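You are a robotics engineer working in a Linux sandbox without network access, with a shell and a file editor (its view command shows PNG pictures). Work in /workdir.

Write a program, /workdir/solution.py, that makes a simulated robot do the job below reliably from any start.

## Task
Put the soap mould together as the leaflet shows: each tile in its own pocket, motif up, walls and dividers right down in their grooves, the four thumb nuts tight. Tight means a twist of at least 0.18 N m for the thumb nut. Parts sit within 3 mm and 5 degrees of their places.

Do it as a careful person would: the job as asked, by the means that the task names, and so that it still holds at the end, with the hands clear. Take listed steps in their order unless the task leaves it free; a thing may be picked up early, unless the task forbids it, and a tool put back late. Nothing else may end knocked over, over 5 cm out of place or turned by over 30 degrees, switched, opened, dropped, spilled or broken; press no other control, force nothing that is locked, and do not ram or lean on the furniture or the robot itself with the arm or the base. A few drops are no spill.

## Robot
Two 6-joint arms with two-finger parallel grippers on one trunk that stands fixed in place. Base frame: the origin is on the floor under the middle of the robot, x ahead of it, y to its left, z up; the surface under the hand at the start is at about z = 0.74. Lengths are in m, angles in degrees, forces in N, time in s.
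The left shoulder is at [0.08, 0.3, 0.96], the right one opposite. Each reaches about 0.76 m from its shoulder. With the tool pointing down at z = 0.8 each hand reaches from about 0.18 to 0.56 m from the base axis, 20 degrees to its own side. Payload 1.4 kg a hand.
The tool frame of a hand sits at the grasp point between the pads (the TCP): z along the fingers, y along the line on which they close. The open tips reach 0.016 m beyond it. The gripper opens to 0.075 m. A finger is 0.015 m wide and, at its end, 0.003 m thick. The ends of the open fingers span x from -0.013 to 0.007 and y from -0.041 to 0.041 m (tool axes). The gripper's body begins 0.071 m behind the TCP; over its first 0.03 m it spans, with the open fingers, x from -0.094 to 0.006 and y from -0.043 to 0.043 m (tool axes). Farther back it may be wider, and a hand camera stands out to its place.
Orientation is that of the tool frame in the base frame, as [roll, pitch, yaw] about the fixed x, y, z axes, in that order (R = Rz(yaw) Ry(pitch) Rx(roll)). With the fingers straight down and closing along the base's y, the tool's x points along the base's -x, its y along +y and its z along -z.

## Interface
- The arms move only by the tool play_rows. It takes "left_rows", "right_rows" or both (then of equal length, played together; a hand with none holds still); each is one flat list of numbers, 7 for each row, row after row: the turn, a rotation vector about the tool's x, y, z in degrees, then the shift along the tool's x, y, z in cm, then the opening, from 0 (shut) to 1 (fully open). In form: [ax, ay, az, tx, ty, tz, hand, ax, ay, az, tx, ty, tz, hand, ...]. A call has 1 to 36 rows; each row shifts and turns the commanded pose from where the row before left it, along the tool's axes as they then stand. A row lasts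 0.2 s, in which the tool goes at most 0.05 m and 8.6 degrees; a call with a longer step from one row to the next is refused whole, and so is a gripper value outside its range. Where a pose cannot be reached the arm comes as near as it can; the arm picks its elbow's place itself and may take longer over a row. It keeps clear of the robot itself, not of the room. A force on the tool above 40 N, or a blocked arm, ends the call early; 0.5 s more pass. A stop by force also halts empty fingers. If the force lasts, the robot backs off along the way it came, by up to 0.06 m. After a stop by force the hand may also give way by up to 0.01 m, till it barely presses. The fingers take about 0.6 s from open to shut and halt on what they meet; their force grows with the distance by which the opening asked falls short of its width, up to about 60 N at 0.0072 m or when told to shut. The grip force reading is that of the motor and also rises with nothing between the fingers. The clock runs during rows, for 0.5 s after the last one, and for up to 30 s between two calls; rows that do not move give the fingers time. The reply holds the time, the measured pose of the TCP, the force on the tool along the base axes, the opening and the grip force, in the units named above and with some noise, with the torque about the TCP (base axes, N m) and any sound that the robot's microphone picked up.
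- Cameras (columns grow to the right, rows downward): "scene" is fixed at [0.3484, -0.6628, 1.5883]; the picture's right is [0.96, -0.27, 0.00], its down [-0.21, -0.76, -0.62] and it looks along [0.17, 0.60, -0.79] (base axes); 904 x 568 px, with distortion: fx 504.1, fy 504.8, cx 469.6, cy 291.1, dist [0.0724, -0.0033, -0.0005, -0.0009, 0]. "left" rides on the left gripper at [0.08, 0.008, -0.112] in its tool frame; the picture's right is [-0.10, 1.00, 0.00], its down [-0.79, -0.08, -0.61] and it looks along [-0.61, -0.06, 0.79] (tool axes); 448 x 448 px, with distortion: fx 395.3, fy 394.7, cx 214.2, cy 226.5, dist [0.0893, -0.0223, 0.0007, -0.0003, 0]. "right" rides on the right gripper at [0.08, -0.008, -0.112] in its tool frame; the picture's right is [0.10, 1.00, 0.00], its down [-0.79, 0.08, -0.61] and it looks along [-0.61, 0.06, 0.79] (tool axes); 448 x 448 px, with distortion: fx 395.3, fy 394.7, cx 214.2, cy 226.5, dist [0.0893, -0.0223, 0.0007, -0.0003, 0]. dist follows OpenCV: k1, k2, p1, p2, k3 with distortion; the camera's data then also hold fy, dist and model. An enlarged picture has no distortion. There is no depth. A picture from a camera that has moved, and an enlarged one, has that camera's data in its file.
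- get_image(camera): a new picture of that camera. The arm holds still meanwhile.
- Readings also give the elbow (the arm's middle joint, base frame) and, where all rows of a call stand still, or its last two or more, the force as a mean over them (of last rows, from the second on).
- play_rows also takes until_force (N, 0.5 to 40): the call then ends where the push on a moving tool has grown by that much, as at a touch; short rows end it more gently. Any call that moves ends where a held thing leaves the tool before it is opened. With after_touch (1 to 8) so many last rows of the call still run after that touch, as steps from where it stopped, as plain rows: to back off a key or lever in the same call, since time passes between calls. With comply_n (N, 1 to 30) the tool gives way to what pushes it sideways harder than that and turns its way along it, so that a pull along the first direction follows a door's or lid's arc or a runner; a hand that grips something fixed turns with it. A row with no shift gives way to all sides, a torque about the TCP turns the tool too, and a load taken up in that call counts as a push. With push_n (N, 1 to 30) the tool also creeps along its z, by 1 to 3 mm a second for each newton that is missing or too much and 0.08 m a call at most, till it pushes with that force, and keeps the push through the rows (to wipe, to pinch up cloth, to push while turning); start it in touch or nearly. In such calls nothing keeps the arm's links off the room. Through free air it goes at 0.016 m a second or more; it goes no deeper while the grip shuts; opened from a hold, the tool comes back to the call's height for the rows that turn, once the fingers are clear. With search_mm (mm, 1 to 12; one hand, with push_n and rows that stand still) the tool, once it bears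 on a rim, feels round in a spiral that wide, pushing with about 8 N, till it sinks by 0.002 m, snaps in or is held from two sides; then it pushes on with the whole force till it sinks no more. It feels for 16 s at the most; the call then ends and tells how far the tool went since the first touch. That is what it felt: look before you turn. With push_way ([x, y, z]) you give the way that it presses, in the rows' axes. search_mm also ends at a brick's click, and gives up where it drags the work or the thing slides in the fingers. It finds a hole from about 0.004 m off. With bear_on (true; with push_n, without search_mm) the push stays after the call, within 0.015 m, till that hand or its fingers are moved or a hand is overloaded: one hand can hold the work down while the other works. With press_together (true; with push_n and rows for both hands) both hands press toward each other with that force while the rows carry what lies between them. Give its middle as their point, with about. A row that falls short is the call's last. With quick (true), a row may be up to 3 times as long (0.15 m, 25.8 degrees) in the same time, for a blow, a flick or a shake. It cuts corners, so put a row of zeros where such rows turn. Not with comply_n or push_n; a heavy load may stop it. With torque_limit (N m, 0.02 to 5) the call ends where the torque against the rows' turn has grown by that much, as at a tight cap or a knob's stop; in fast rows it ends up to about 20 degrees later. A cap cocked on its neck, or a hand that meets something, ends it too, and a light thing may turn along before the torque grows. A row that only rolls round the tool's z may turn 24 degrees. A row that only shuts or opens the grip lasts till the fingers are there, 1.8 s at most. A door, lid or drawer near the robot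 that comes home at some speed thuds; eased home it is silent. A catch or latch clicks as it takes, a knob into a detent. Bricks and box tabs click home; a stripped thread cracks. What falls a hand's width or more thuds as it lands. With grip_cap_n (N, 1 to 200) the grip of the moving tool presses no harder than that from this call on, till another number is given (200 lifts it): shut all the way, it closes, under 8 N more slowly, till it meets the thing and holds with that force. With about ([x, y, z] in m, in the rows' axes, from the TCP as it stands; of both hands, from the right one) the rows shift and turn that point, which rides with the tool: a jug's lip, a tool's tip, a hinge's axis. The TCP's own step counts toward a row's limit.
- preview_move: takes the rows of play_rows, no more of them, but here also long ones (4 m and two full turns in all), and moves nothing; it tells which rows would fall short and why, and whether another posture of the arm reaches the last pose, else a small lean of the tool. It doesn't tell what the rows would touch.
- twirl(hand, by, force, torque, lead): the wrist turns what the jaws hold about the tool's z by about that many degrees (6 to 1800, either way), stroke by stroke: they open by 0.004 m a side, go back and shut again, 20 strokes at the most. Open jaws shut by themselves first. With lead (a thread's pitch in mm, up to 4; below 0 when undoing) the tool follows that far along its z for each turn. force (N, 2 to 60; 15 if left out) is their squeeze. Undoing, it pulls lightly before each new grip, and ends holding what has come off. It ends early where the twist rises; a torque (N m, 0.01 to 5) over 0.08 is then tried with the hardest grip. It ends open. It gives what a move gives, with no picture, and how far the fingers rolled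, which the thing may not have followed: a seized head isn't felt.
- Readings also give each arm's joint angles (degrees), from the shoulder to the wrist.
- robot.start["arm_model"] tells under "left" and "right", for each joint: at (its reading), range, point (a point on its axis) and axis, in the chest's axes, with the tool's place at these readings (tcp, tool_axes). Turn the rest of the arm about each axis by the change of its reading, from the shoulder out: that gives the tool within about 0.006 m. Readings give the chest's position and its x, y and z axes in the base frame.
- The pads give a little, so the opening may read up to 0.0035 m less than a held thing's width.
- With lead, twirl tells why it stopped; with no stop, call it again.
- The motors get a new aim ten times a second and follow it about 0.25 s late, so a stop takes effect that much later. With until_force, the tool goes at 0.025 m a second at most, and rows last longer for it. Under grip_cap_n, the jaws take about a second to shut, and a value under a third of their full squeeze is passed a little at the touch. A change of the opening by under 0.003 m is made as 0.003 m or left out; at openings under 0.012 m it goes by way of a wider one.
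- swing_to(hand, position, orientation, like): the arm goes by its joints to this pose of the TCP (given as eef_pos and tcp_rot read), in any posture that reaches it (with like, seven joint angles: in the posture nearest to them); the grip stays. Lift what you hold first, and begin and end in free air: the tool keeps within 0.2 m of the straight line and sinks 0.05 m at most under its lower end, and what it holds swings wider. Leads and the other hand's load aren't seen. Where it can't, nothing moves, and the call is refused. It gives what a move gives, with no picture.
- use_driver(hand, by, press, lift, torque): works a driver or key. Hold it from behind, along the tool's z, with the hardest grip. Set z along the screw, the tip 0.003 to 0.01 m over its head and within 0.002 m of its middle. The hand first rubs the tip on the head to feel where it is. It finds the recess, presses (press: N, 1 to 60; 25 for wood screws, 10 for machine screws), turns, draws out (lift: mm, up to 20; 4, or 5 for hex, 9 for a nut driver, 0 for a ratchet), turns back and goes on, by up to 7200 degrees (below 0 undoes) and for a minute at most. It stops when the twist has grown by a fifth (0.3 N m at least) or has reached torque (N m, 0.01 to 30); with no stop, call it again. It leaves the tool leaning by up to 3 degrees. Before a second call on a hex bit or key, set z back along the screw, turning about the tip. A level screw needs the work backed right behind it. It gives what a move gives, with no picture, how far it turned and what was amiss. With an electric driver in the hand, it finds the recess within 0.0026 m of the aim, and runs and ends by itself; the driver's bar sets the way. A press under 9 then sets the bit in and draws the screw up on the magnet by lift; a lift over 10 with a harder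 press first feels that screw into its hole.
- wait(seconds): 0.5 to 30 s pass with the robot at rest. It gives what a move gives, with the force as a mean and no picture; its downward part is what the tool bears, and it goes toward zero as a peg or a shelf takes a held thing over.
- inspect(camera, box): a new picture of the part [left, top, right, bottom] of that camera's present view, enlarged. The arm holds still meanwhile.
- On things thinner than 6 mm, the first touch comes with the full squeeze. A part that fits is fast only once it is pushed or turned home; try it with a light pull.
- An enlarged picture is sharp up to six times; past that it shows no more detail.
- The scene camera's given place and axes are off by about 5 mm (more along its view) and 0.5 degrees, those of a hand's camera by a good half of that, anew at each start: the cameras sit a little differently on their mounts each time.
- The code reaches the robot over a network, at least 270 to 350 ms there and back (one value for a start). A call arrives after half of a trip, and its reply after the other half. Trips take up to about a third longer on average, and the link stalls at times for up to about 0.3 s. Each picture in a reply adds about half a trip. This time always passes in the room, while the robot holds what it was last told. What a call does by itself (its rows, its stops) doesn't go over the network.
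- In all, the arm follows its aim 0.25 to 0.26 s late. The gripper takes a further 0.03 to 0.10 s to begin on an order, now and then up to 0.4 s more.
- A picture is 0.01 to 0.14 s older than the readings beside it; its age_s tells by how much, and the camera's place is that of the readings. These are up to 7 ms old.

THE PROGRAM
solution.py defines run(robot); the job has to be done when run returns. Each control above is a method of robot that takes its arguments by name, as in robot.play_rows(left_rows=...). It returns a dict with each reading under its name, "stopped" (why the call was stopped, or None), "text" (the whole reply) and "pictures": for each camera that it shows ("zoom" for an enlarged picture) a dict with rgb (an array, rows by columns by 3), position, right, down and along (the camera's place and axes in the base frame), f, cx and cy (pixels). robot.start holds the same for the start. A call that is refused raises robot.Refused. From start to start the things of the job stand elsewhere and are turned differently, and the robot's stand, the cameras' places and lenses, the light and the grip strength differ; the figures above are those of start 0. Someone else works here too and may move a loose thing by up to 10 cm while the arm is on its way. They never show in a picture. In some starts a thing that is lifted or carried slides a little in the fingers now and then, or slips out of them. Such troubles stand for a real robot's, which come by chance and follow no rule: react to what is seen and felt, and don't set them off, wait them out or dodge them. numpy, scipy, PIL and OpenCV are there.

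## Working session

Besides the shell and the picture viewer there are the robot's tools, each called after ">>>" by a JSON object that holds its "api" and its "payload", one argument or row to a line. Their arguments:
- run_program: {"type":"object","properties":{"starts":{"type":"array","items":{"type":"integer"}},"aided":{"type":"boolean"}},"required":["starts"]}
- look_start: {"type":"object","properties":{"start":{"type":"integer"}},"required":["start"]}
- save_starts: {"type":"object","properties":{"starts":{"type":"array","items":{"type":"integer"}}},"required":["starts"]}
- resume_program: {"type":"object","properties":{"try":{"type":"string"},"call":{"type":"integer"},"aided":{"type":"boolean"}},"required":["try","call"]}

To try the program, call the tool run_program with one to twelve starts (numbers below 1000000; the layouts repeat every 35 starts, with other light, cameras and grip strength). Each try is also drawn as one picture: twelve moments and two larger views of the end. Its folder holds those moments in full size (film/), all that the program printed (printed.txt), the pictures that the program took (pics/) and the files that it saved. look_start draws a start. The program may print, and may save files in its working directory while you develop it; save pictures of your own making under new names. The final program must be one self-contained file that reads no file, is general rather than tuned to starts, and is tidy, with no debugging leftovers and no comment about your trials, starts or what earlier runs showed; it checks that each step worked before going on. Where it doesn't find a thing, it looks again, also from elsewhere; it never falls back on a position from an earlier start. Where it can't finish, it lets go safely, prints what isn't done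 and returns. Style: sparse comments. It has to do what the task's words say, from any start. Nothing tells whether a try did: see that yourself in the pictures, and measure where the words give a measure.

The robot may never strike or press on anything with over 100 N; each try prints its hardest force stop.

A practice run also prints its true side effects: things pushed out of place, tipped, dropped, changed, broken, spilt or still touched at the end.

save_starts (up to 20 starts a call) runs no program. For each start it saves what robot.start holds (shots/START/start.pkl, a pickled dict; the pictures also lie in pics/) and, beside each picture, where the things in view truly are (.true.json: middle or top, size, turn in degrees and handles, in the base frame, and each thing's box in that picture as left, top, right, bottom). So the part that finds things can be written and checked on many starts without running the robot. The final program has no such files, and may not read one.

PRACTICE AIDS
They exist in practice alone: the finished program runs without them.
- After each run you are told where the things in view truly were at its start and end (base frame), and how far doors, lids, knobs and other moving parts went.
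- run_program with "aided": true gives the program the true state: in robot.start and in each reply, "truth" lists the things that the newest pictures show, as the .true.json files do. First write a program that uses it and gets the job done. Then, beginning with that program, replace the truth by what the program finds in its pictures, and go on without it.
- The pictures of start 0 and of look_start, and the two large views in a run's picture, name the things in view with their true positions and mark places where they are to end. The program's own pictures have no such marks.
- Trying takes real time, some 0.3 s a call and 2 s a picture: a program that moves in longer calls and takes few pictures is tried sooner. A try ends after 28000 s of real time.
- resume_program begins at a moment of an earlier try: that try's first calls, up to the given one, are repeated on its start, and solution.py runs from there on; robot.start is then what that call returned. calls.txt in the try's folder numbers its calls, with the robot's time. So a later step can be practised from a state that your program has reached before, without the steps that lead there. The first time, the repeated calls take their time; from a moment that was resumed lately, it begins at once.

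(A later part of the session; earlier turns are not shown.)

```bash
cd /workdir && ls && wc -l src/*.py
```

```text
dev
pics
runs
shots
solution.py
src
src_bak1
start0
   129 src/00_geometry.py
   187 src/10_shapes.py
   271 src/20_vision.py
   277 src/30_arm.py
   574 src/40_plan.py
   382 src/50_find.py
   337 src/60_job.py
   300 src/70_hands.py
   278 src/80_job.py
  2735 total
```

```bash
cd /workdir && cat src/70_hands.py
```

```text
# ---------------------------------------------------------------- what the hands do

def spiral(part, T, radius, rows):
    """Poses that circle in on this one; a long part is also turned to and fro."""
    middle, length = (T @ part.T)[:3, 3], part.shape.size[0]
    twist = UP * 1.2 / length * (length > 0.1)
    return [shift(r * np.cos(k), r * np.sin(k)) @ about(middle, twist * r * np.sin(0.6 * k)) @ T
            for r, k in zip(np.linspace(radius, 0, rows), np.arange(rows) * np.pi / 4 + RNG.uniform(0, 6))]


class Hands(Lookout):
    def press(self, arm, poses, force):
        """Lets the tool creep straight down, till it pushes with that force, while it goes through these poses."""
        path = self.rig.reachable(arm, poses + [raised(poses[-1], -0.01)])
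        way = arm.read[:3, :3].T @ unit(path.pop()[:3, 3] - path[-1][:3, 3])
        return self.rig.play({arm: path}, push_n=force, push_way=way.tolist())

    def rise(self, arm, height=HOVER):
        """Lifts the tool straight up, as far as the arm can."""
        start = arm.tool.T
        for _ in range(3):
            risen = arm.tool.T[2, 3] - start[2, 3]
            poses = line(raised(start, risen), raised(start, height), 0.015)
            poses = poses[:np.r_[arm.ease(arm.solve(poses)) > -6 * DEG, False].argmin()]
            if poses and risen < height - 0.007:
                self.rig.follow({arm: self.rig.reachable(arm, poses)})

    def withdraw(self, arms):
        """Takes these hands, all at once, up from the table or back from the other hand, and turns their arms outwards."""
        paths = {}
        for arm in arms:
            q = arm.solve(arm.tool.T @ shift(z=-0.05))
            if arm.tool.T[2, 3] < TABLE + 0.15 or arm.ease(q) < 0:
                q = lifted(arm, arm.q, TABLE + 0.15)
            paths[arm] = self.rig.rows_through(arm, [q, q - (0.25, 0, 0, 0, 0, 0)], 0.02)
        self.rig.follow(paths)

    def approach(self, arm, thing, target, opening):
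        """Brings the tool over a pose that is tied to a thing, and corrects it by what the hand's camera shows."""
        self.use(arm)
        self.swing(arm, lookout(arm, raised(target(), HOVER)), opening)
        for reach in (5, 2, 2):
            self.sight(arm, thing, reach)
            hover = lookout(arm, raised(target(), HOVER))
            if gap(arm.tool.T, hover)[0] < 0.003:
                break
            self.rig.move(arm, hover)
        return target()

    def close(self, way):
        arm, part = way.arm, way.part
        self.rig.grip({arm: 0}, grip_cap_n=200)
        if not max(-0.004, -0.6 * way.width) < arm.opening - way.width < 0.002:
            self.rig.grip({arm: way.opening})
            raise Trouble(f'the fingers missed the {part.name}')
        part.attach(arm.tool)
        middle = apply(part.T, UP * part.shape.size[2] / 2)
        across = part.T[:3, :3] @ way.grasp[:3, 1]
        part.T = shift(y=-middle[1]) @ about(middle, np.cross(across, (0, 1, 0))) @ part.T
        arm.held, arm.way, arm.width, arm.tries = part, way, arm.opening, 0

    def release(self, arm, spare=0.004):
        part, arm.held = arm.held, None
        self.rig.grip({arm: arm.width + 0.001 + spare})
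        part.attach(None)

    def pick(self, way):
        arm, part, rig = way.arm, way.part, self.rig
        part.handled += 1
        T = self.approach(arm, part, way.pick, way.opening)
        F, size = stance(part)
        rig.settle(arm, raised(T, F[2, 3] + size[2] + 0.003 - apply(T, TIPS)[:, 2].min()), 0.001, tries=2)
        rig.move(arm, T, step=0.012)
        rig.settle(arm, T, 0.0012, tries=2)
        if gap(arm.tool.T, T)[0] > 0.004:
            raise Trouble(f'the hand does not get down to the {part.name}')
        in_mould = not gaps(size, np.array([planar(F)[0]]), planar(F)[1], [self.base]).any()
        if propped(part):
            part.T = about(F[:3, 3], F[:3, 0] * way.lean) @ part.T
            rig.move(arm, part.T @ way.grasp, step=0.006)
        self.close(way)
        self.rise(arm, max(HOVER, in_mould * (ENTRY[part.kind] + 0.01)))

    def put_down(self, arm, goal, blindly=False):
        part = arm.held
        self.swing(arm, raised(goal @ inverse(part.T), 0.06 if blindly else 0.02))
        if not blindly:
            self.watch([arm], part, 1, mould=False)
        T = goal @ inverse(part.T)
        self.rig.play({arm: self.rig.rows_along(arm, [raised(T, 0.008), raised(T, -0.001)], 0.005)}, until_force=18)
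        if not blindly:
            self.rig.settle(arm, T, 0.002, tries=1)
        self.release(arm, 0.008)
        part.T = flat(*part.T[:2, 3], 0, 0) @ shift(*-goal[:2, 3]) @ goal
        self.rise(arm)
        if part.kind == 'nut' and goal[2, 2] < 0.9:
            self.lose(part)
            self.search()
        else:
            part.T = stance(part)[0] if part.kind == 'nut' else part.T
            self.sight(arm, part)

    def hand_over(self, give, take, meeting):
        giver, taker, part, rig = give.arm, take.arm, give.part, self.rig
        self.pick(give)
        self.swing(giver, meeting @ give.grasp)
        self.swing(taker, part.world @ take.grasp @ shift(z=-0.05), take.opening)
        for doubt, back in ((1, 0.025), (0.5, 0)):
            self.watch([giver, taker], part, doubt, mould=False)
            rig.settle(taker, part.world @ take.grasp @ shift(z=-back), 0.0012, tries=2)
        self.close(take)
        giver.held = None
        rig.grip({giver: give.opening})
        rig.move(giver, giver.tool.T @ shift(z=-0.05))
        self.park(giver)

    def misfit(self, part, where):
        """How far the corners of the part's underside are beside their places, and how high the lowest and the highest are."""
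        points = corners(part.shape.hull[0])[::2] * (part.kind != 'nut')
        off = apply(inverse(self.base.world @ where) @ part.world, points) - points
        return abs(off[:, :2]).max(), off[:, 2].min(), off[:, 2].max()

    def seated(self, part, where):
        aside, low, high = self.misfit(part, where)
        return aside < 0.004 and low < 0.0035 and high < min(0.55 * ENTRY[part.kind], 0.005)

    def fix(self, part, slot, where):
        slot.part, part.parent, part.T = part, self.base, where.copy()

    def holding(self, arm, where, height):
        """The tool's pose that has its part that high over a place, as level as the arm's reach allows."""
        goal = self.base.world @ where
        tilt = np.cross(UP, (inverse(goal) @ arm.held.world)[:3, 2])
        return arm.first_reached([raised(goal @ pose(turn(share * tilt)) @ inverse(arm.held.T), height) for share in (0, 0.3, 0.6, 1)])

    def place(self, arm, slot, where):
        """Sets a part over its place while both cameras watch, dips it till it enters, and then works it home."""
        rig, part, entry = self.rig, arm.held, ENTRY[slot.kind]
        tool_at = functools.partial(self.holding, arm, where)
        self.use(arm)
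        self.swing(arm, arm.first_reached([tool_at(entry + height) for height in (0.012, 0.008, 0.005)]))
        arms = [arm] + [rig.other(arm)] * self.observe(rig.other(arm), self.base.world @ where, part)
        self.watch(arms, part, 1)
        for height in (0.008, 0.005, 0.005):
            rig.follow({arm: rig.way_in(arm, tool_at(entry + height))})
            self.watch(arms, part, 0.5)
            if self.misfit(part, where)[0] < 0.0015:
                break
        dips = pushes = 0
        reached = np.inf
        while not self.seated(part, where):
            aside, low, high = self.misfit(part, where)
            entered = aside < 0.004 and high < entry - (0.0015 if high - low < 0.005 else 0.01)
            if entered and pushes > 3 and high < entry / 2:
                break
            if dips > 10 or pushes > 5 or arm.pivoted() > 25 * DEG:
                raise Trouble(f'the {part.name} does not go home')
            if entered and high < reached - 0.004:
                depth = entry - 0.014 if high > entry - 0.008 > 0.03 else -0.002
                rig.play({arm: rig.rows_along(arm, [tool_at(depth)], 0.005)}, until_force=18)
                reached = high
            elif entered:
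                pushes += 1
                self.press(arm, spiral(part, tool_at((low + high) / 2), min(0.001 * pushes, 0.003), 16), 8)
            elif part.kind == 'tile' and aside < 0.004 and dips % 3:
                level = lambda T: flat(*T[:2, 3], 0, yaw_of(T))
                self.press(arm, spiral(part, level(self.base.world @ where) @ inverse(level(part.world)) @ arm.tool.T, 0.005, 32), 6)
                dips += 1
            else:
                if dips:
                    rig.trim(arm, 0.7, low < entry + 0.0015)
                over, under = tool_at(entry + 0.003), tool_at(entry - 0.005)
                dip = line(over, under, 0.003) + spiral(part, under, 0.003, 20 * (dips % 3 == 2))
                rig.play({arm: rig.way_in(arm, over) + rig.reachable(arm, dip)})
                dips, reached = dips + 1, np.inf
            self.watch(arms, part, 0.6)
        self.release(arm, 0.003)
        part.T = raised(self.base.world @ where, max(self.misfit(part, where)[1] - 0.004, 0) / 2)
        self.rise(arm)
        part.attach(self.base)
        self.watch(arms, part, 0.6)
        if not self.seated(part, where):
            part.attach(None)
            raise Trouble(f'the {part.name} does not sit right')
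        self.fix(part, slot, where)

    def follow_nut(self, arm, nut):
        """Fits the mould, with the nut on its stud, to a new picture."""
        mould, before = [self.base] + self.riders(self.base), nut.T
        view = self.rig.look(arm)
        for k in (1, 3):
            priors = {nut: spread((0, 0, 1), 0), self.base: on_table(3 * k, 1.2 * k), arm.tool: spread(0.7, 0.15)}
            fit = Fit([view], mould, priors, self.things, spacing=3)
            if fit.search([self.base, arm.tool], mould, 4000 * k).search([nut], [nut], 100).refine().support()[0] > 0.41 + 0.01 * k * k:
                arm.keep_fix()
                nut.T = before
                return
            fit.undo()
        self.lose(self.base)
        raise Trouble('the mould is not where it was')

    def tighten(self, slot):
        """Spins a nut most of the way down with a light grip, then turns it with the full grip till it resists."""
        rig, nut = self.rig, slot.part
        nut.handled += 1
        arm, tilt, first, last, entry = strokes(rig.arms, nut)
        turning = lambda a, b, step: rig.reachable(arm, [
            raised(nut_pose(nut, yaw, tilt), min(yaw - a, 0) * PITCH) for yaw in np.linspace(a, b, int(abs(a - b) / step) + 2)])
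        twist = lambda: rig.reply[arm.name + '_moment'][2]
        self.use(arm)
        self.swing(arm, raised(nut_pose(nut, entry, tilt), HOVER), 0.042)
        self.follow_nut(arm, nut)
        rig.move(arm, raised(nut_pose(nut, entry, tilt), 0.015), nut_pose(nut, entry, tilt), step=0.012)
        start, idle = entry, [0.1]
        for _ in range(int(11 * 2 * np.pi / (first - last)) + 3):
            rig.settle(arm, nut_pose(nut, start, tilt), 0.0018, 0, tries=1)
            rig.settle(arm, nut_pose(nut, start, tilt), 0.0035, 0, tries=1)
            if gap(arm.tool.T, nut_pose(nut, start, tilt))[0] > 0.006:
                raise Trouble('the fingers do not get round the nut')
            arm.asked, yaw = 0, last
            spinning = nut.T[2, 3] + (last - start) * PITCH > NUT_SEAT + 0.0004
            if spinning:
                stopped = rig.play({arm: turning(start, last, 13 * DEG)}, quick=True, grip_cap_n=12)
                idle.append(twist())
            else:
                rig.grip({arm: 0}, grip_cap_n=200)
                ends = np.linspace(start, last, int((start - last) / (40 * DEG)) + 2)
                for begin, yaw in zip(ends, ends[1:]):
                    stopped = rig.play({arm: turning(begin, yaw, 5 * DEG)[1:]}, onward=True, torque_limit=0.45)
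                    slot.tight = 'torque' in (stopped or '') or twist() > max(np.median(idle), 0.1) + 0.26
                    if slot.tight or stopped:
                        break
            if stopped:
                yaw = last + (yaw_of(arm.tool.T @ inverse(nut_pose(nut, last, tilt))) + 0.3) % (2 * np.pi) - 0.3
            elif arm.opening < 0.018:
                slot.part, slot.tight = None, False
                self.lose(nut)
                raise Trouble('the nut is not on its stud')
            nut.T[2, 3] = NUT_SEAT if stopped else max(nut.T[2, 3] + (yaw - start) * PITCH, NUT_SEAT)
            start = entry if slot.tight else first
            if stopped or not spinning:
                rig.grip({arm: 0.042})
            arm.asked = 0.042
            rig.follow({arm: turning(yaw, start, 22 * DEG)}, onward=True, quick=True)
            if slot.tight:
                return self.rise(arm)
            self.follow_nut(arm, nut)
        raise Trouble('a nut does not get tight')

    def slide(self, arm, thing, touch, move, hook):
        """Moves a thing along the table with the shut fingertips, which either press on it or reach behind it."""
        rig = self.rig
        thing.handled += 1
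        T = self.approach(arm, thing, lambda: thing.world @ touch, 0)
        rig.move(arm, raised(T, HOVER), raised(T, 0.002), step=0.012)
        tips = apply(T, TIPS).mean(0)
        pull = apply(move, tips) - tips
        if hook:
            rig.move(arm, shift(*pull + 0.012 * unit(pull)) @ T, step=0.008)
            rig.move(arm, shift(*pull) @ T, step=0.008)
        else:
            self.press(arm, [T] * 5 + line(T, shift(*pull + 0.005 * unit(pull)) @ T, 0.008), 8 if thing is self.rack else 5)
        thing.T = move @ thing.T
        self.rise(arm)
        if grounded(thing):
            self.sight(arm, thing, 12)
        else:
            self.lose(thing)
            self.search()

    def drag_base(self, target):
        """Pinches a stud with each hand and takes the base to the target, or part of the way."""
        rig, base = self.rig, self.base
        height = max([0.062] + [t.T[2, 3] + t.shape.size[2] + 0.002 for t in self.riders(base) if t.kind != 'nut'])
        studs = [np.r_[slot.poses[0][:2, 3], height] for slot in self.steps[-1] if not slot.part]
        for share in (1, 0.6, 0.3):
            goal = between(base.world, target, share)
            grips = base_drag(rig.arms, base, goal, studs, self.around(base, *self.riders(base)))
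            if grips:
                break
        else:
            raise Trouble('the hands cannot take hold of the base')
        self.use(rig.left)
        planned = base.world
        at = lambda arm, B: shift(*apply(B, grips[arm][0]) - apply(planned, grips[arm][0])) @ grips[arm][1]
        for arm in rig.arms:
            self.swing(arm, raised(at(arm, base.world), 0.045), 0.026)
            self.sight(arm, base)
        for rise in (0.033, 0):
            rig.follow({arm: rig.rows_along(arm, [raised(at(arm, base.world), rise)], 0.012) for arm in rig.arms})
        rig.grip({arm: 0 for arm in rig.arms}, grip_cap_n=15)
        if not all(0.002 < arm.opening < 0.009 for arm in rig.arms):
            raise Trouble('the fingers missed a stud')
        way = line(base.world, goal, 0.009, 3 * DEG)
        base.T = goal
        rig.follow({arm: rig.reachable(arm, [at(arm, B) for B in way]) for arm in rig.arms})
        rig.grip({arm: 0.026 for arm in rig.arms})
        rig.follow({arm: rig.rows_along(arm, [raised(at(arm, goal), 0.045)], 0.015) for arm in rig.arms})
        self.sight(rig.right, base)
```

```bash
cd /workdir && cat src/60_job.py
```

```text
# ---------------------------------------------------------------- what is known of the table, and how the hands look at it

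def bump(point, width):
    return np.exp(-0.5 * ((CELLS[:, :2] - point[:2]) ** 2).sum(1) / width ** 2)


def resting(outwards):
    return np.array([-outwards, 10, 94, 76, 90, -2 * max(outwards - 40, 0)]) * DEG


class Lookout:
    def __init__(self, robot):
        self.rig = Rig(robot)
        self.steps = leaflet()
        self.slots = sum(self.steps, [])
        self.base, self.rack = Thing('base', np.eye(4)), Thing('rack', np.eye(4))
        self.parts = [Thing(slot.kind, np.eye(4), slot.name) for slot in self.slots]
        self.things = []
        self.alarm = self.outline = self.rack_home = self.arranged = None

    def around(self, *but):
        return [t for t in self.things if t not in but]

    def riders(self, thing):
        return [t for t in self.parts if t.parent is thing]

    def loose(self):
        return [t for t in self.parts if t in self.things and t.parent in (None, self.rack)]

    def lost(self):
        return [t for t in (self.base, self.rack, *self.parts) if t not in self.things and t.parent is None]

    def due(self):
        return next((left for step in self.steps if (left := [slot for slot in step if not slot.done])), [])

    def lose(self, thing):
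        for part in [thing] + self.riders(thing) * (thing is self.rack):
            part.attach(None)
            self.things = self.around(part, *self.riders(part) * (part is self.base))
        self.alarm = thing.world[:3, 3]

    def obstacles(self, arm):
        return self.around(arm.held) + self.rig.other(arm).body()

    def swing(self, arm, T, opening=None):
        goal = arm.solve(T) if np.ndim(T) == 2 else T
        if arm.ease(goal) < -6 * DEG:
            raise Trouble(f'the {arm.name} arm cannot reach there')
        if opening is not None and not arm.held:
            arm.asked = opening
        self.rig.follow({arm: self.rig.rows_through(arm, route(arm, goal, self.obstacles(arm)) or [goal], 0.028 if arm.held else 0.04)})
        arm.fix = np.eye(4)
        arm.take(arm.read)

    def park(self, arm, outwards=40):
        if abs(arm.q - resting(outwards)).max() > 5 * DEG:
            self.swing(arm, resting(outwards))

    def use(self, arm):
        self.park(self.rig.other(arm))

    def find_mount(self, arm):
        """Finds how the camera sits on the hand from the open fingers in its picture."""
        self.rig.grip({arm: WIDEST})
        fingers = Thing('fingers', np.eye(4), parent=arm.tool)
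        fit = Fit([View(self.rig.picture(arm.name), arm.camera)], [fingers], {arm.camera: spread(3, 0.25)}, spacing=3)
        if fit.search(count=6000).search(count=300).refine().support()[0] < 0.55:
            fit.undo()

    def spot_base(self):
        """Finds the base in the scene camera's picture, moving the arms if they hide it."""
        rig, best = self.rig, (0, None)
        wide = View(rig.robot.start['pictures']['scene'], rig.scene)
        uv = wide.project(grid((0.3, 0.8), (-0.25, 0.25), (TABLE, TABLE), step=0.5))
        half = min(max(np.ptp(uv, axis=0) / wide.size), 1) * wide.size / 2
        middle = np.clip(uv.mean(0), half, wide.size - half)
        arm, points = rig.arms[int(rig.scene.T[1, 3] < 0)], grid((0.32, 0.68), (-0.17, 0.17), (TABLE, TABLE), step=0.04)
        seen = lambda q: in_sight(rig.scene.T[:3, 3], points, arm.limbs(q) + hand_things(arm.truly(q), WIDEST)).mean()
        self.use(arm)
        for outwards in sorted((40, 60, 80, 15, -10, -40), key=lambda a: abs(a - 40) / 400 - seen(resting(a))):
            self.park(arm, outwards)
            picture = rig.picture('scene', np.r_[middle - half, middle + half])
            view = View(picture, Node(camera_pose(picture)), rig.left.body() + rig.right.body(), spread((3, 3, 12), 0.3))
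            value = find_base([view], self.base, [], []) * len(showing(view, surface(self.base), [])) / 24
            best = max(best, (value, self.base.T), key=lambda option: option[0])
            if value > 0.75:
                break
        if best[0] < 0.4:
            raise Trouble('the base is nowhere to be seen')
        self.base.T, self.things = best[1], [self.base]

    def calibrate(self, arm):
        """Learns where the hand truly is from pictures of the base, and gives those pictures."""
        self.use(arm)
        arm.forget()
        postures = overlooks(arm, apply(self.base.world, grid((-0.04, 0.04), (-0.04, 0.04), (0.02, 0.02), step=0.02)), (0.22, 0.44))[:150]
        views = []
        for _ in range(min(16, len(postures))):
            if len(views) < 2:
                worth = 0.1 * RNG.random(len(postures)) - (arm.truly(postures) @ arm.camera.T)[:, 2, 2]
            else:
                worth = np.linalg.slogdet(arm.camera_doubt(postures))[1] - 0.3 * abs(postures - arm.q).max(1)
            self.swing(arm, postures[worth.argmax()], WIDEST)
            postures = np.delete(postures, worth.argmax(), 0)
            view = self.rig.look(arm).frozen()
            fit = Fit([view], [self.base], {view.camera: np.linalg.cholesky(arm.camera_doubt(arm.q))})
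            support, points = fit.search(count=20000 if len(views) < 3 else 4000).search(count=300).refine().support()
            if support > 0.68 and points > 60:
                arm.learn(view.camera.T, fit.error(view.camera))
                views.append(view)
            if len(views) == 6:
                break
        if len(views) < 4:
            raise Trouble(f'the {arm.name} camera does not make out the base')
        return views

    def prepare(self):
        for arm in self.rig.arms:
            self.find_mount(arm)
        self.spot_base()
        for arm in self.rig.arms:
            views = self.calibrate(arm)
        orient(views, self.base, on_table(0.3, 0.1), [], 2)
        DECK.T = shift(*np.mean([apply(arm.links[0], arm.foot) - arm.foot for arm in self.rig.arms], 0)[:2], TABLE)
        self.search()
        self.outline, self.rack_home = border(self.things), self.rack.T if self.rack in self.things else None

    def scan(self, wanted, count):
        """Pictures from the free hands of the cells that are most wanted; lowers the want for those seen."""
        pool, rows = [], []
        for arm in [arm for arm in self.rig.arms if not arm.held]:
            weight = wanted * np.clip(0.6 + 5 * arm.side * CELLS[:, 1], 0.01, 1)
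            postures = overlooks(arm, RNG.choice(CELLS, 500, p=weight / weight.sum()), (0.25, 0.5))[:400]
            pool += [(arm, q, C[:3, 3]) for q, C in zip(postures, arm.truly(postures) @ arm.camera.T)]
            rows.append(coverage(arm.truly(postures) @ arm.camera.T))
        seen, eyes, chosen, views = np.vstack(rows), np.array([eye for *_, eye in pool]), [], []
        for _ in range(count if pool else 0):
            best = (seen @ wanted).argmax()
            chosen.append(pool[best])
            wanted *= 1 - 0.7 * seen[best]
            seen[np.linalg.norm(eyes - eyes[best], axis=1) < 0.06] *= 0.5
        for arm, q, _ in sorted(chosen, key=lambda c: (c[0].side, c[1][0])):
            self.use(arm)
            self.swing(arm, q, WIDEST)
            views.append(self.rig.look(arm).frozen())
        return views

    def review(self, views):
        """Gives up the things that these views should show and do not; tells whether there were any."""
        count = len(self.things)
        for thing in [t for t in self.things if t.parent is None]:
            others = self.around(thing, *self.riders(thing))
            clear = [v for v in views if len(showing(v, surface(thing), others)) >= 18]
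            if clear and thing in self.things:
                before = thing.T
                value = examine(clear, thing, sliding(thing, 3, 2), others, self.riders(thing))
                if value < {'base': 0.44, 'rack': 0.5, 'nut': 0.56}.get(thing.kind, 0.62):
                    thing.T = before
                    if value < 0.4 or thing.kind != 'nut' or shade(clear, surface(thing), 'nut', others) < 0.25:
                        self.lose(thing)
        return len(self.things) < count

    def identify(self, tile, views):
        """Gives a tile the colour, of those not yet in the mould, that it has shown so far."""
        tile.tint += tint(views, tile, self.things)
        rivals = [t for t in self.parts if t.kind == 'tile' and t.parent is not self.base]
        like = min(rivals, key=lambda t: abs(wrap(np.angle(tile.tint) - HUES[t.name] * DEG)))
        tile.name, like.name = like.name, tile.name

    def recognise(self, views, fallen, least):
        """Looks for the lost things in these views; gives the places of those that fewer than the least number show."""
        base, rack, doubtful = self.base, self.rack, []
        dividers = lambda: [t for t in self.lost() if 'divider' in t.kind]
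        if base in self.lost() and find_base(views, base, self.riders(base), self.things) > (0.5 if self.riders(base) else 0.68):
            self.things += [base] + self.riders(base)
        if rack in self.lost():
            self.things += find_rack(views, rack, dividers(), self.things, int(fallen))
        for y in RACK_SLOTS if fallen and rack in self.things else ():
            for part in dividers():
                self.things += [part] * find_at(views, part, rack.world @ shift(y=y, z=0.006), 1.5 * SLOT_PLAY, self.things)
        for slot in [slot for slot in self.due() if fallen and not slot.part and base in self.things]:
            for part in [t for t in self.lost() if t.name == slot.name][:1]:
                self.things += [part] * find_at(views, part, base.world @ slot.poses[0], spread((1, 1, 3), 0.7), self.things)
        wanted = [t for t in self.lost() if t not in (base, rack, *dividers() * (least > 1 and rack in self.lost()))]
        for thing in detect(views, wanted, self.things, fallen):
            if self.outline is not None and overhang(self.outline, (0, 0), np.array([planar(thing.world)[0]]), 0) > 0.13:
                continue
            if sum(len(showing(v, surface(thing), self.things)) >= 8 for v in views) < least:
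                doubtful.append(thing.world[:3, 3])
            else:
                self.things.append(thing)
                thing.fallen = fallen
                if thing.kind == 'tile':
                    thing.tint = 0
                    self.identify(thing, views)
        for part in self.loose():
            if 'divider' in part.kind and part.world[2, 2] > 0.98 and rack in self.things and gap(part.world, rack.world)[0] < 0.06:
                part.attach(rack)
        return doubtful

    def search(self):
        """Looks over the table, first round the spot where something happened, till everything is found."""
        spot, views = self.alarm, []
        wanted = np.ones(len(CELLS)) if spot is None else bump(spot, 0.08)
        for turn_, count in enumerate((12, 3, 3, 4, 4) if spot is None else (3, 3, 4, 6, 6)):
            views = (views + self.scan(wanted, count))[-20:]
            doubtful = self.recognise(views, spot is not None or turn_ > 2, 2 if turn_ < 3 else 1)
            if spot is not None and self.review(views[-count:]):
                doubtful = self.recognise(views, True, 2 if turn_ < 3 else 1)
            self.alarm = None
            if not self.lost():
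                return
            near_deck = bump(np.array([0.26, 0]), 0.13) * any(t.kind == 'nut' for t in self.lost())
            wanted = wanted / wanted.max() * (1 + 4 * near_deck) + sum(bump(point, 0.05) for point in doubtful)
            wanted += 0 if spot is None else 0.5 * bump(self.lost()[0].world[:3, 3], 0.12 + 0.1 * turn_)

    def close_views(self, part, count=3):
        """Enlarged pictures of a small part from different sides."""
        points, others, pool, views = surface(part), self.around(part), [], []
        for arm in self.rig.arms:
            postures = overlooks(arm, points, (0.22, 0.42))[:150]
            pool += [(arm, q, C[:3, 3]) for q, C in zip(postures, arm.truly(postures) @ arm.camera.T)]
        ways = np.array([eye - points.mean(0) for *_, eye in pool]).reshape(-1, 3)
        worth = [in_sight(eye, points - UP * 0.008, others).mean() for *_, eye in pool] - 2 * np.linalg.norm(ways, axis=1) - 0.7 * unit(ways)[:, 2]
        for _ in range(count if pool else 0):
            i = worth.argmax()
            arm, q, _ = pool[i]
            worth += 0.2 * np.array([a is arm for a, *_ in pool]) - 0.5 * np.exp(-4 * ((unit(ways) - unit(ways[i])) ** 2).sum(1))
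            self.use(arm)
            self.swing(arm, q, WIDEST)
            whole = self.rig.look(arm)
            half = min(whole.f[0] * 0.07 / np.linalg.norm(ways[i]), 200)
            middle = np.clip(whole.project(points.mean(0)), half, whole.size - half)
            views.append(self.rig.look(arm, np.r_[middle - half, middle + half]).frozen())
        return views

    def scrutinise(self, part):
        """Finds out which way up a nut has fallen."""
        part.fallen = False
        if part.kind == 'nut' and tumble(self.close_views(part), part, self.around(part), True) < 0.42:
            self.lose(part)
            raise Trouble('the nut is not where it seemed to be')

    def sight(self, arm, thing, reach=5):
        """Fits a thing and its neighbours to a new picture from this hand."""
        F, size = stance(thing)
        near = [t for t in self.things if t.parent is None]
        near = [t for t, room in zip(near, gaps(size, np.array([planar(F)[0]]), planar(F)[1], near)) if room < 0.07]
        main = thing.chain()[-1]
        priors = {t: sliding(t, reach, 0.6 * reach) if t is main else sliding(t, 3, 1.5) for t in near}
        priors.update({t: SLOT_PLAY for t in self.riders(self.rack) if self.rack in near})
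        priors[arm.tool] = spread(1.5, 0.3)
        view = self.rig.look(arm)
        fit = Fit([view], near + [r for t in near for r in self.riders(t)], priors, self.things)
        fit.search([main, arm.tool], [main] + self.riders(main))
        for t in priors:
            if t not in (main, arm.tool):
                fit.search([t], [t] + self.riders(t), 500)
        fit.refine()
        if reach > 2 and thing is main and shift_along([view], thing, self.things):
            return self.sight(arm, thing, 2)
        support, points = fit.support(thing)
        gone = [t for t in near if fit.support(t)[0] < 0.25 and len(showing(view, surface(t), self.around(t))) > 15
                and shade([view], surface(t), t.kind, self.around(t)) < 0.15]
        gone += [thing] * int(support < (0.45 if thing.kind == 'nut' else 0.55) or points < 12)
        if gone:
            fit.undo()
            for t in gone:
                self.lose(t)
            raise Trouble(f'the {gone[-1].name} is not where it was')
        arm.keep_fix()
        if thing.kind == 'tile':
            self.identify(thing, [view])

    def observe(self, arm, goal, part):
        """Brings this hand's camera to where it sees the ends of the part go into their places."""
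        length, _, height = part.shape.size
        entry = ENTRY[part.kind]
        points = apply(goal, grid((-length / 2, length / 2), (0, 0), (max(entry, height) + 0.002, entry + height), step=length / 6))
        postures, ways = viewpoints(arm, points.mean(0), (max(0.2, 0.06 + 0.85 * length), 0.55), (15, 62), 7000)
        cameras = arm.truly(postures) @ arm.camera.T
        facing = abs(ways @ goal[:3, 1]) if part.kind != 'nut' else np.hypot(*ways.T[:2])
        worth = facing - 0.8 * np.linalg.norm(cameras[:, :3, 3] - points.mean(0), axis=1) - 0.05 * abs(postures - arm.q).max(1)
        worth[arm.truly(postures)[:, 0, 3] > 0.62] = -np.inf
        things, cloud, best = self.obstacles(arm), hand_points(WIDEST), (-np.inf, None)
        hand = self.rig.other(arm).body()
        things += [Thing(t.kind, raised(t.world, rise)) for rise in (0.03, -entry - 0.012) for t in hand]
        for i in np.argsort(-worth[:900]):
            if worth[i] <= best[0]:
                break
            X = apply(inverse(cameras[i]), points)
            uv = X[:, :2] / X[:, 2:]
            seen = (abs(uv[:, 0]) < 0.5) & (uv[:, 1] > -0.54) & (uv[:, 1] < 0.1) & in_sight(cameras[i, :3, 3], points, hand)
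            value = worth[i] + 2 * (seen.mean() - 1)
            if value > best[0] and clearance(arm.truly(postures[i]), cloud, things, 0.03) >= 0.025:
                if all(apart(arm.limbs(q)[1:], things[-len(hand):] + hand) > 0.03 for q in np.linspace(postures[i], arm.q, 4)[:3]):
                    best = value, postures[i]
        if best[1] is not None:
            self.swing(arm, best[1], WIDEST)
        return best[1] is not None

    def watch(self, arms, part, doubt, mould=True):
        """Fits a part in the hand or just let go, and the mould under it, to new pictures from these hands."""
        views = [self.rig.look(arm) for arm in arms]
        mould = [self.base] + [t for t in self.riders(self.base) if t is not part] if mould else []
        held, size = part.parent is arms[0].tool, part.shape.size
        tilts = np.minimum(0.004 / np.maximum(size[1::-1], 0.02) / DEG, 5) * (1 if size[2] < size[1] else (0.05, 1.5))
        for k in (doubt, 3, 2):
            before = part.T
            if k == 2 and not shift_along(views, part, self.things):
                break
            priors = {t: on_table(0.35 * doubt, 0.1 * doubt) for t in mould if t.kind != 'tile'}
            priors.update({arm.tool: spread(1.5 * doubt, 0.3 * doubt) for arm in arms if mould or arm is not arms[0]})
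            priors.update({self.base: on_table(3 * k, 1.2 * k)} if mould else {})
            priors[part] = pinched(part, k * k + k) if held else spread((1, 1, 3), (*tilts, 0.5))
            fit = Fit(views, [part] + mould, priors, self.things, spacing=4)
            if mould:
                fit.search([self.base] + [arm.tool for arm in arms], mould, 4000)
            fit.search([part] + [arm.tool for arm in arms[1:] if not mould], [part], 3000).refine()
            shares = (fit.support(part), 0.33 if part.kind == 'nut' else 0.48), (fit.support(*mould), 0.45 * bool(mould))
            part_seen, mould_seen = (support >= least or points < 15 for (support, points), least in shares)
            if part_seen and mould_seen:
                for arm in arms:
                    arm.keep_fix()
                return
            fit.undo()
            part.T = before
        missing = part if mould_seen else self.base
        if missing is self.base or not held:
            self.lose(missing)
        raise Trouble(f'the {missing.name} is not where it should be')


def pinched(part, k):
    """A prior for a part that may have slid and turned between the pads."""
    return np.kron(np.eye(2), part.T[:3, :3].T) * spread((2 * k, 0.3, 1.3 * k), (0.2, 2 * k, 0.2))
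```

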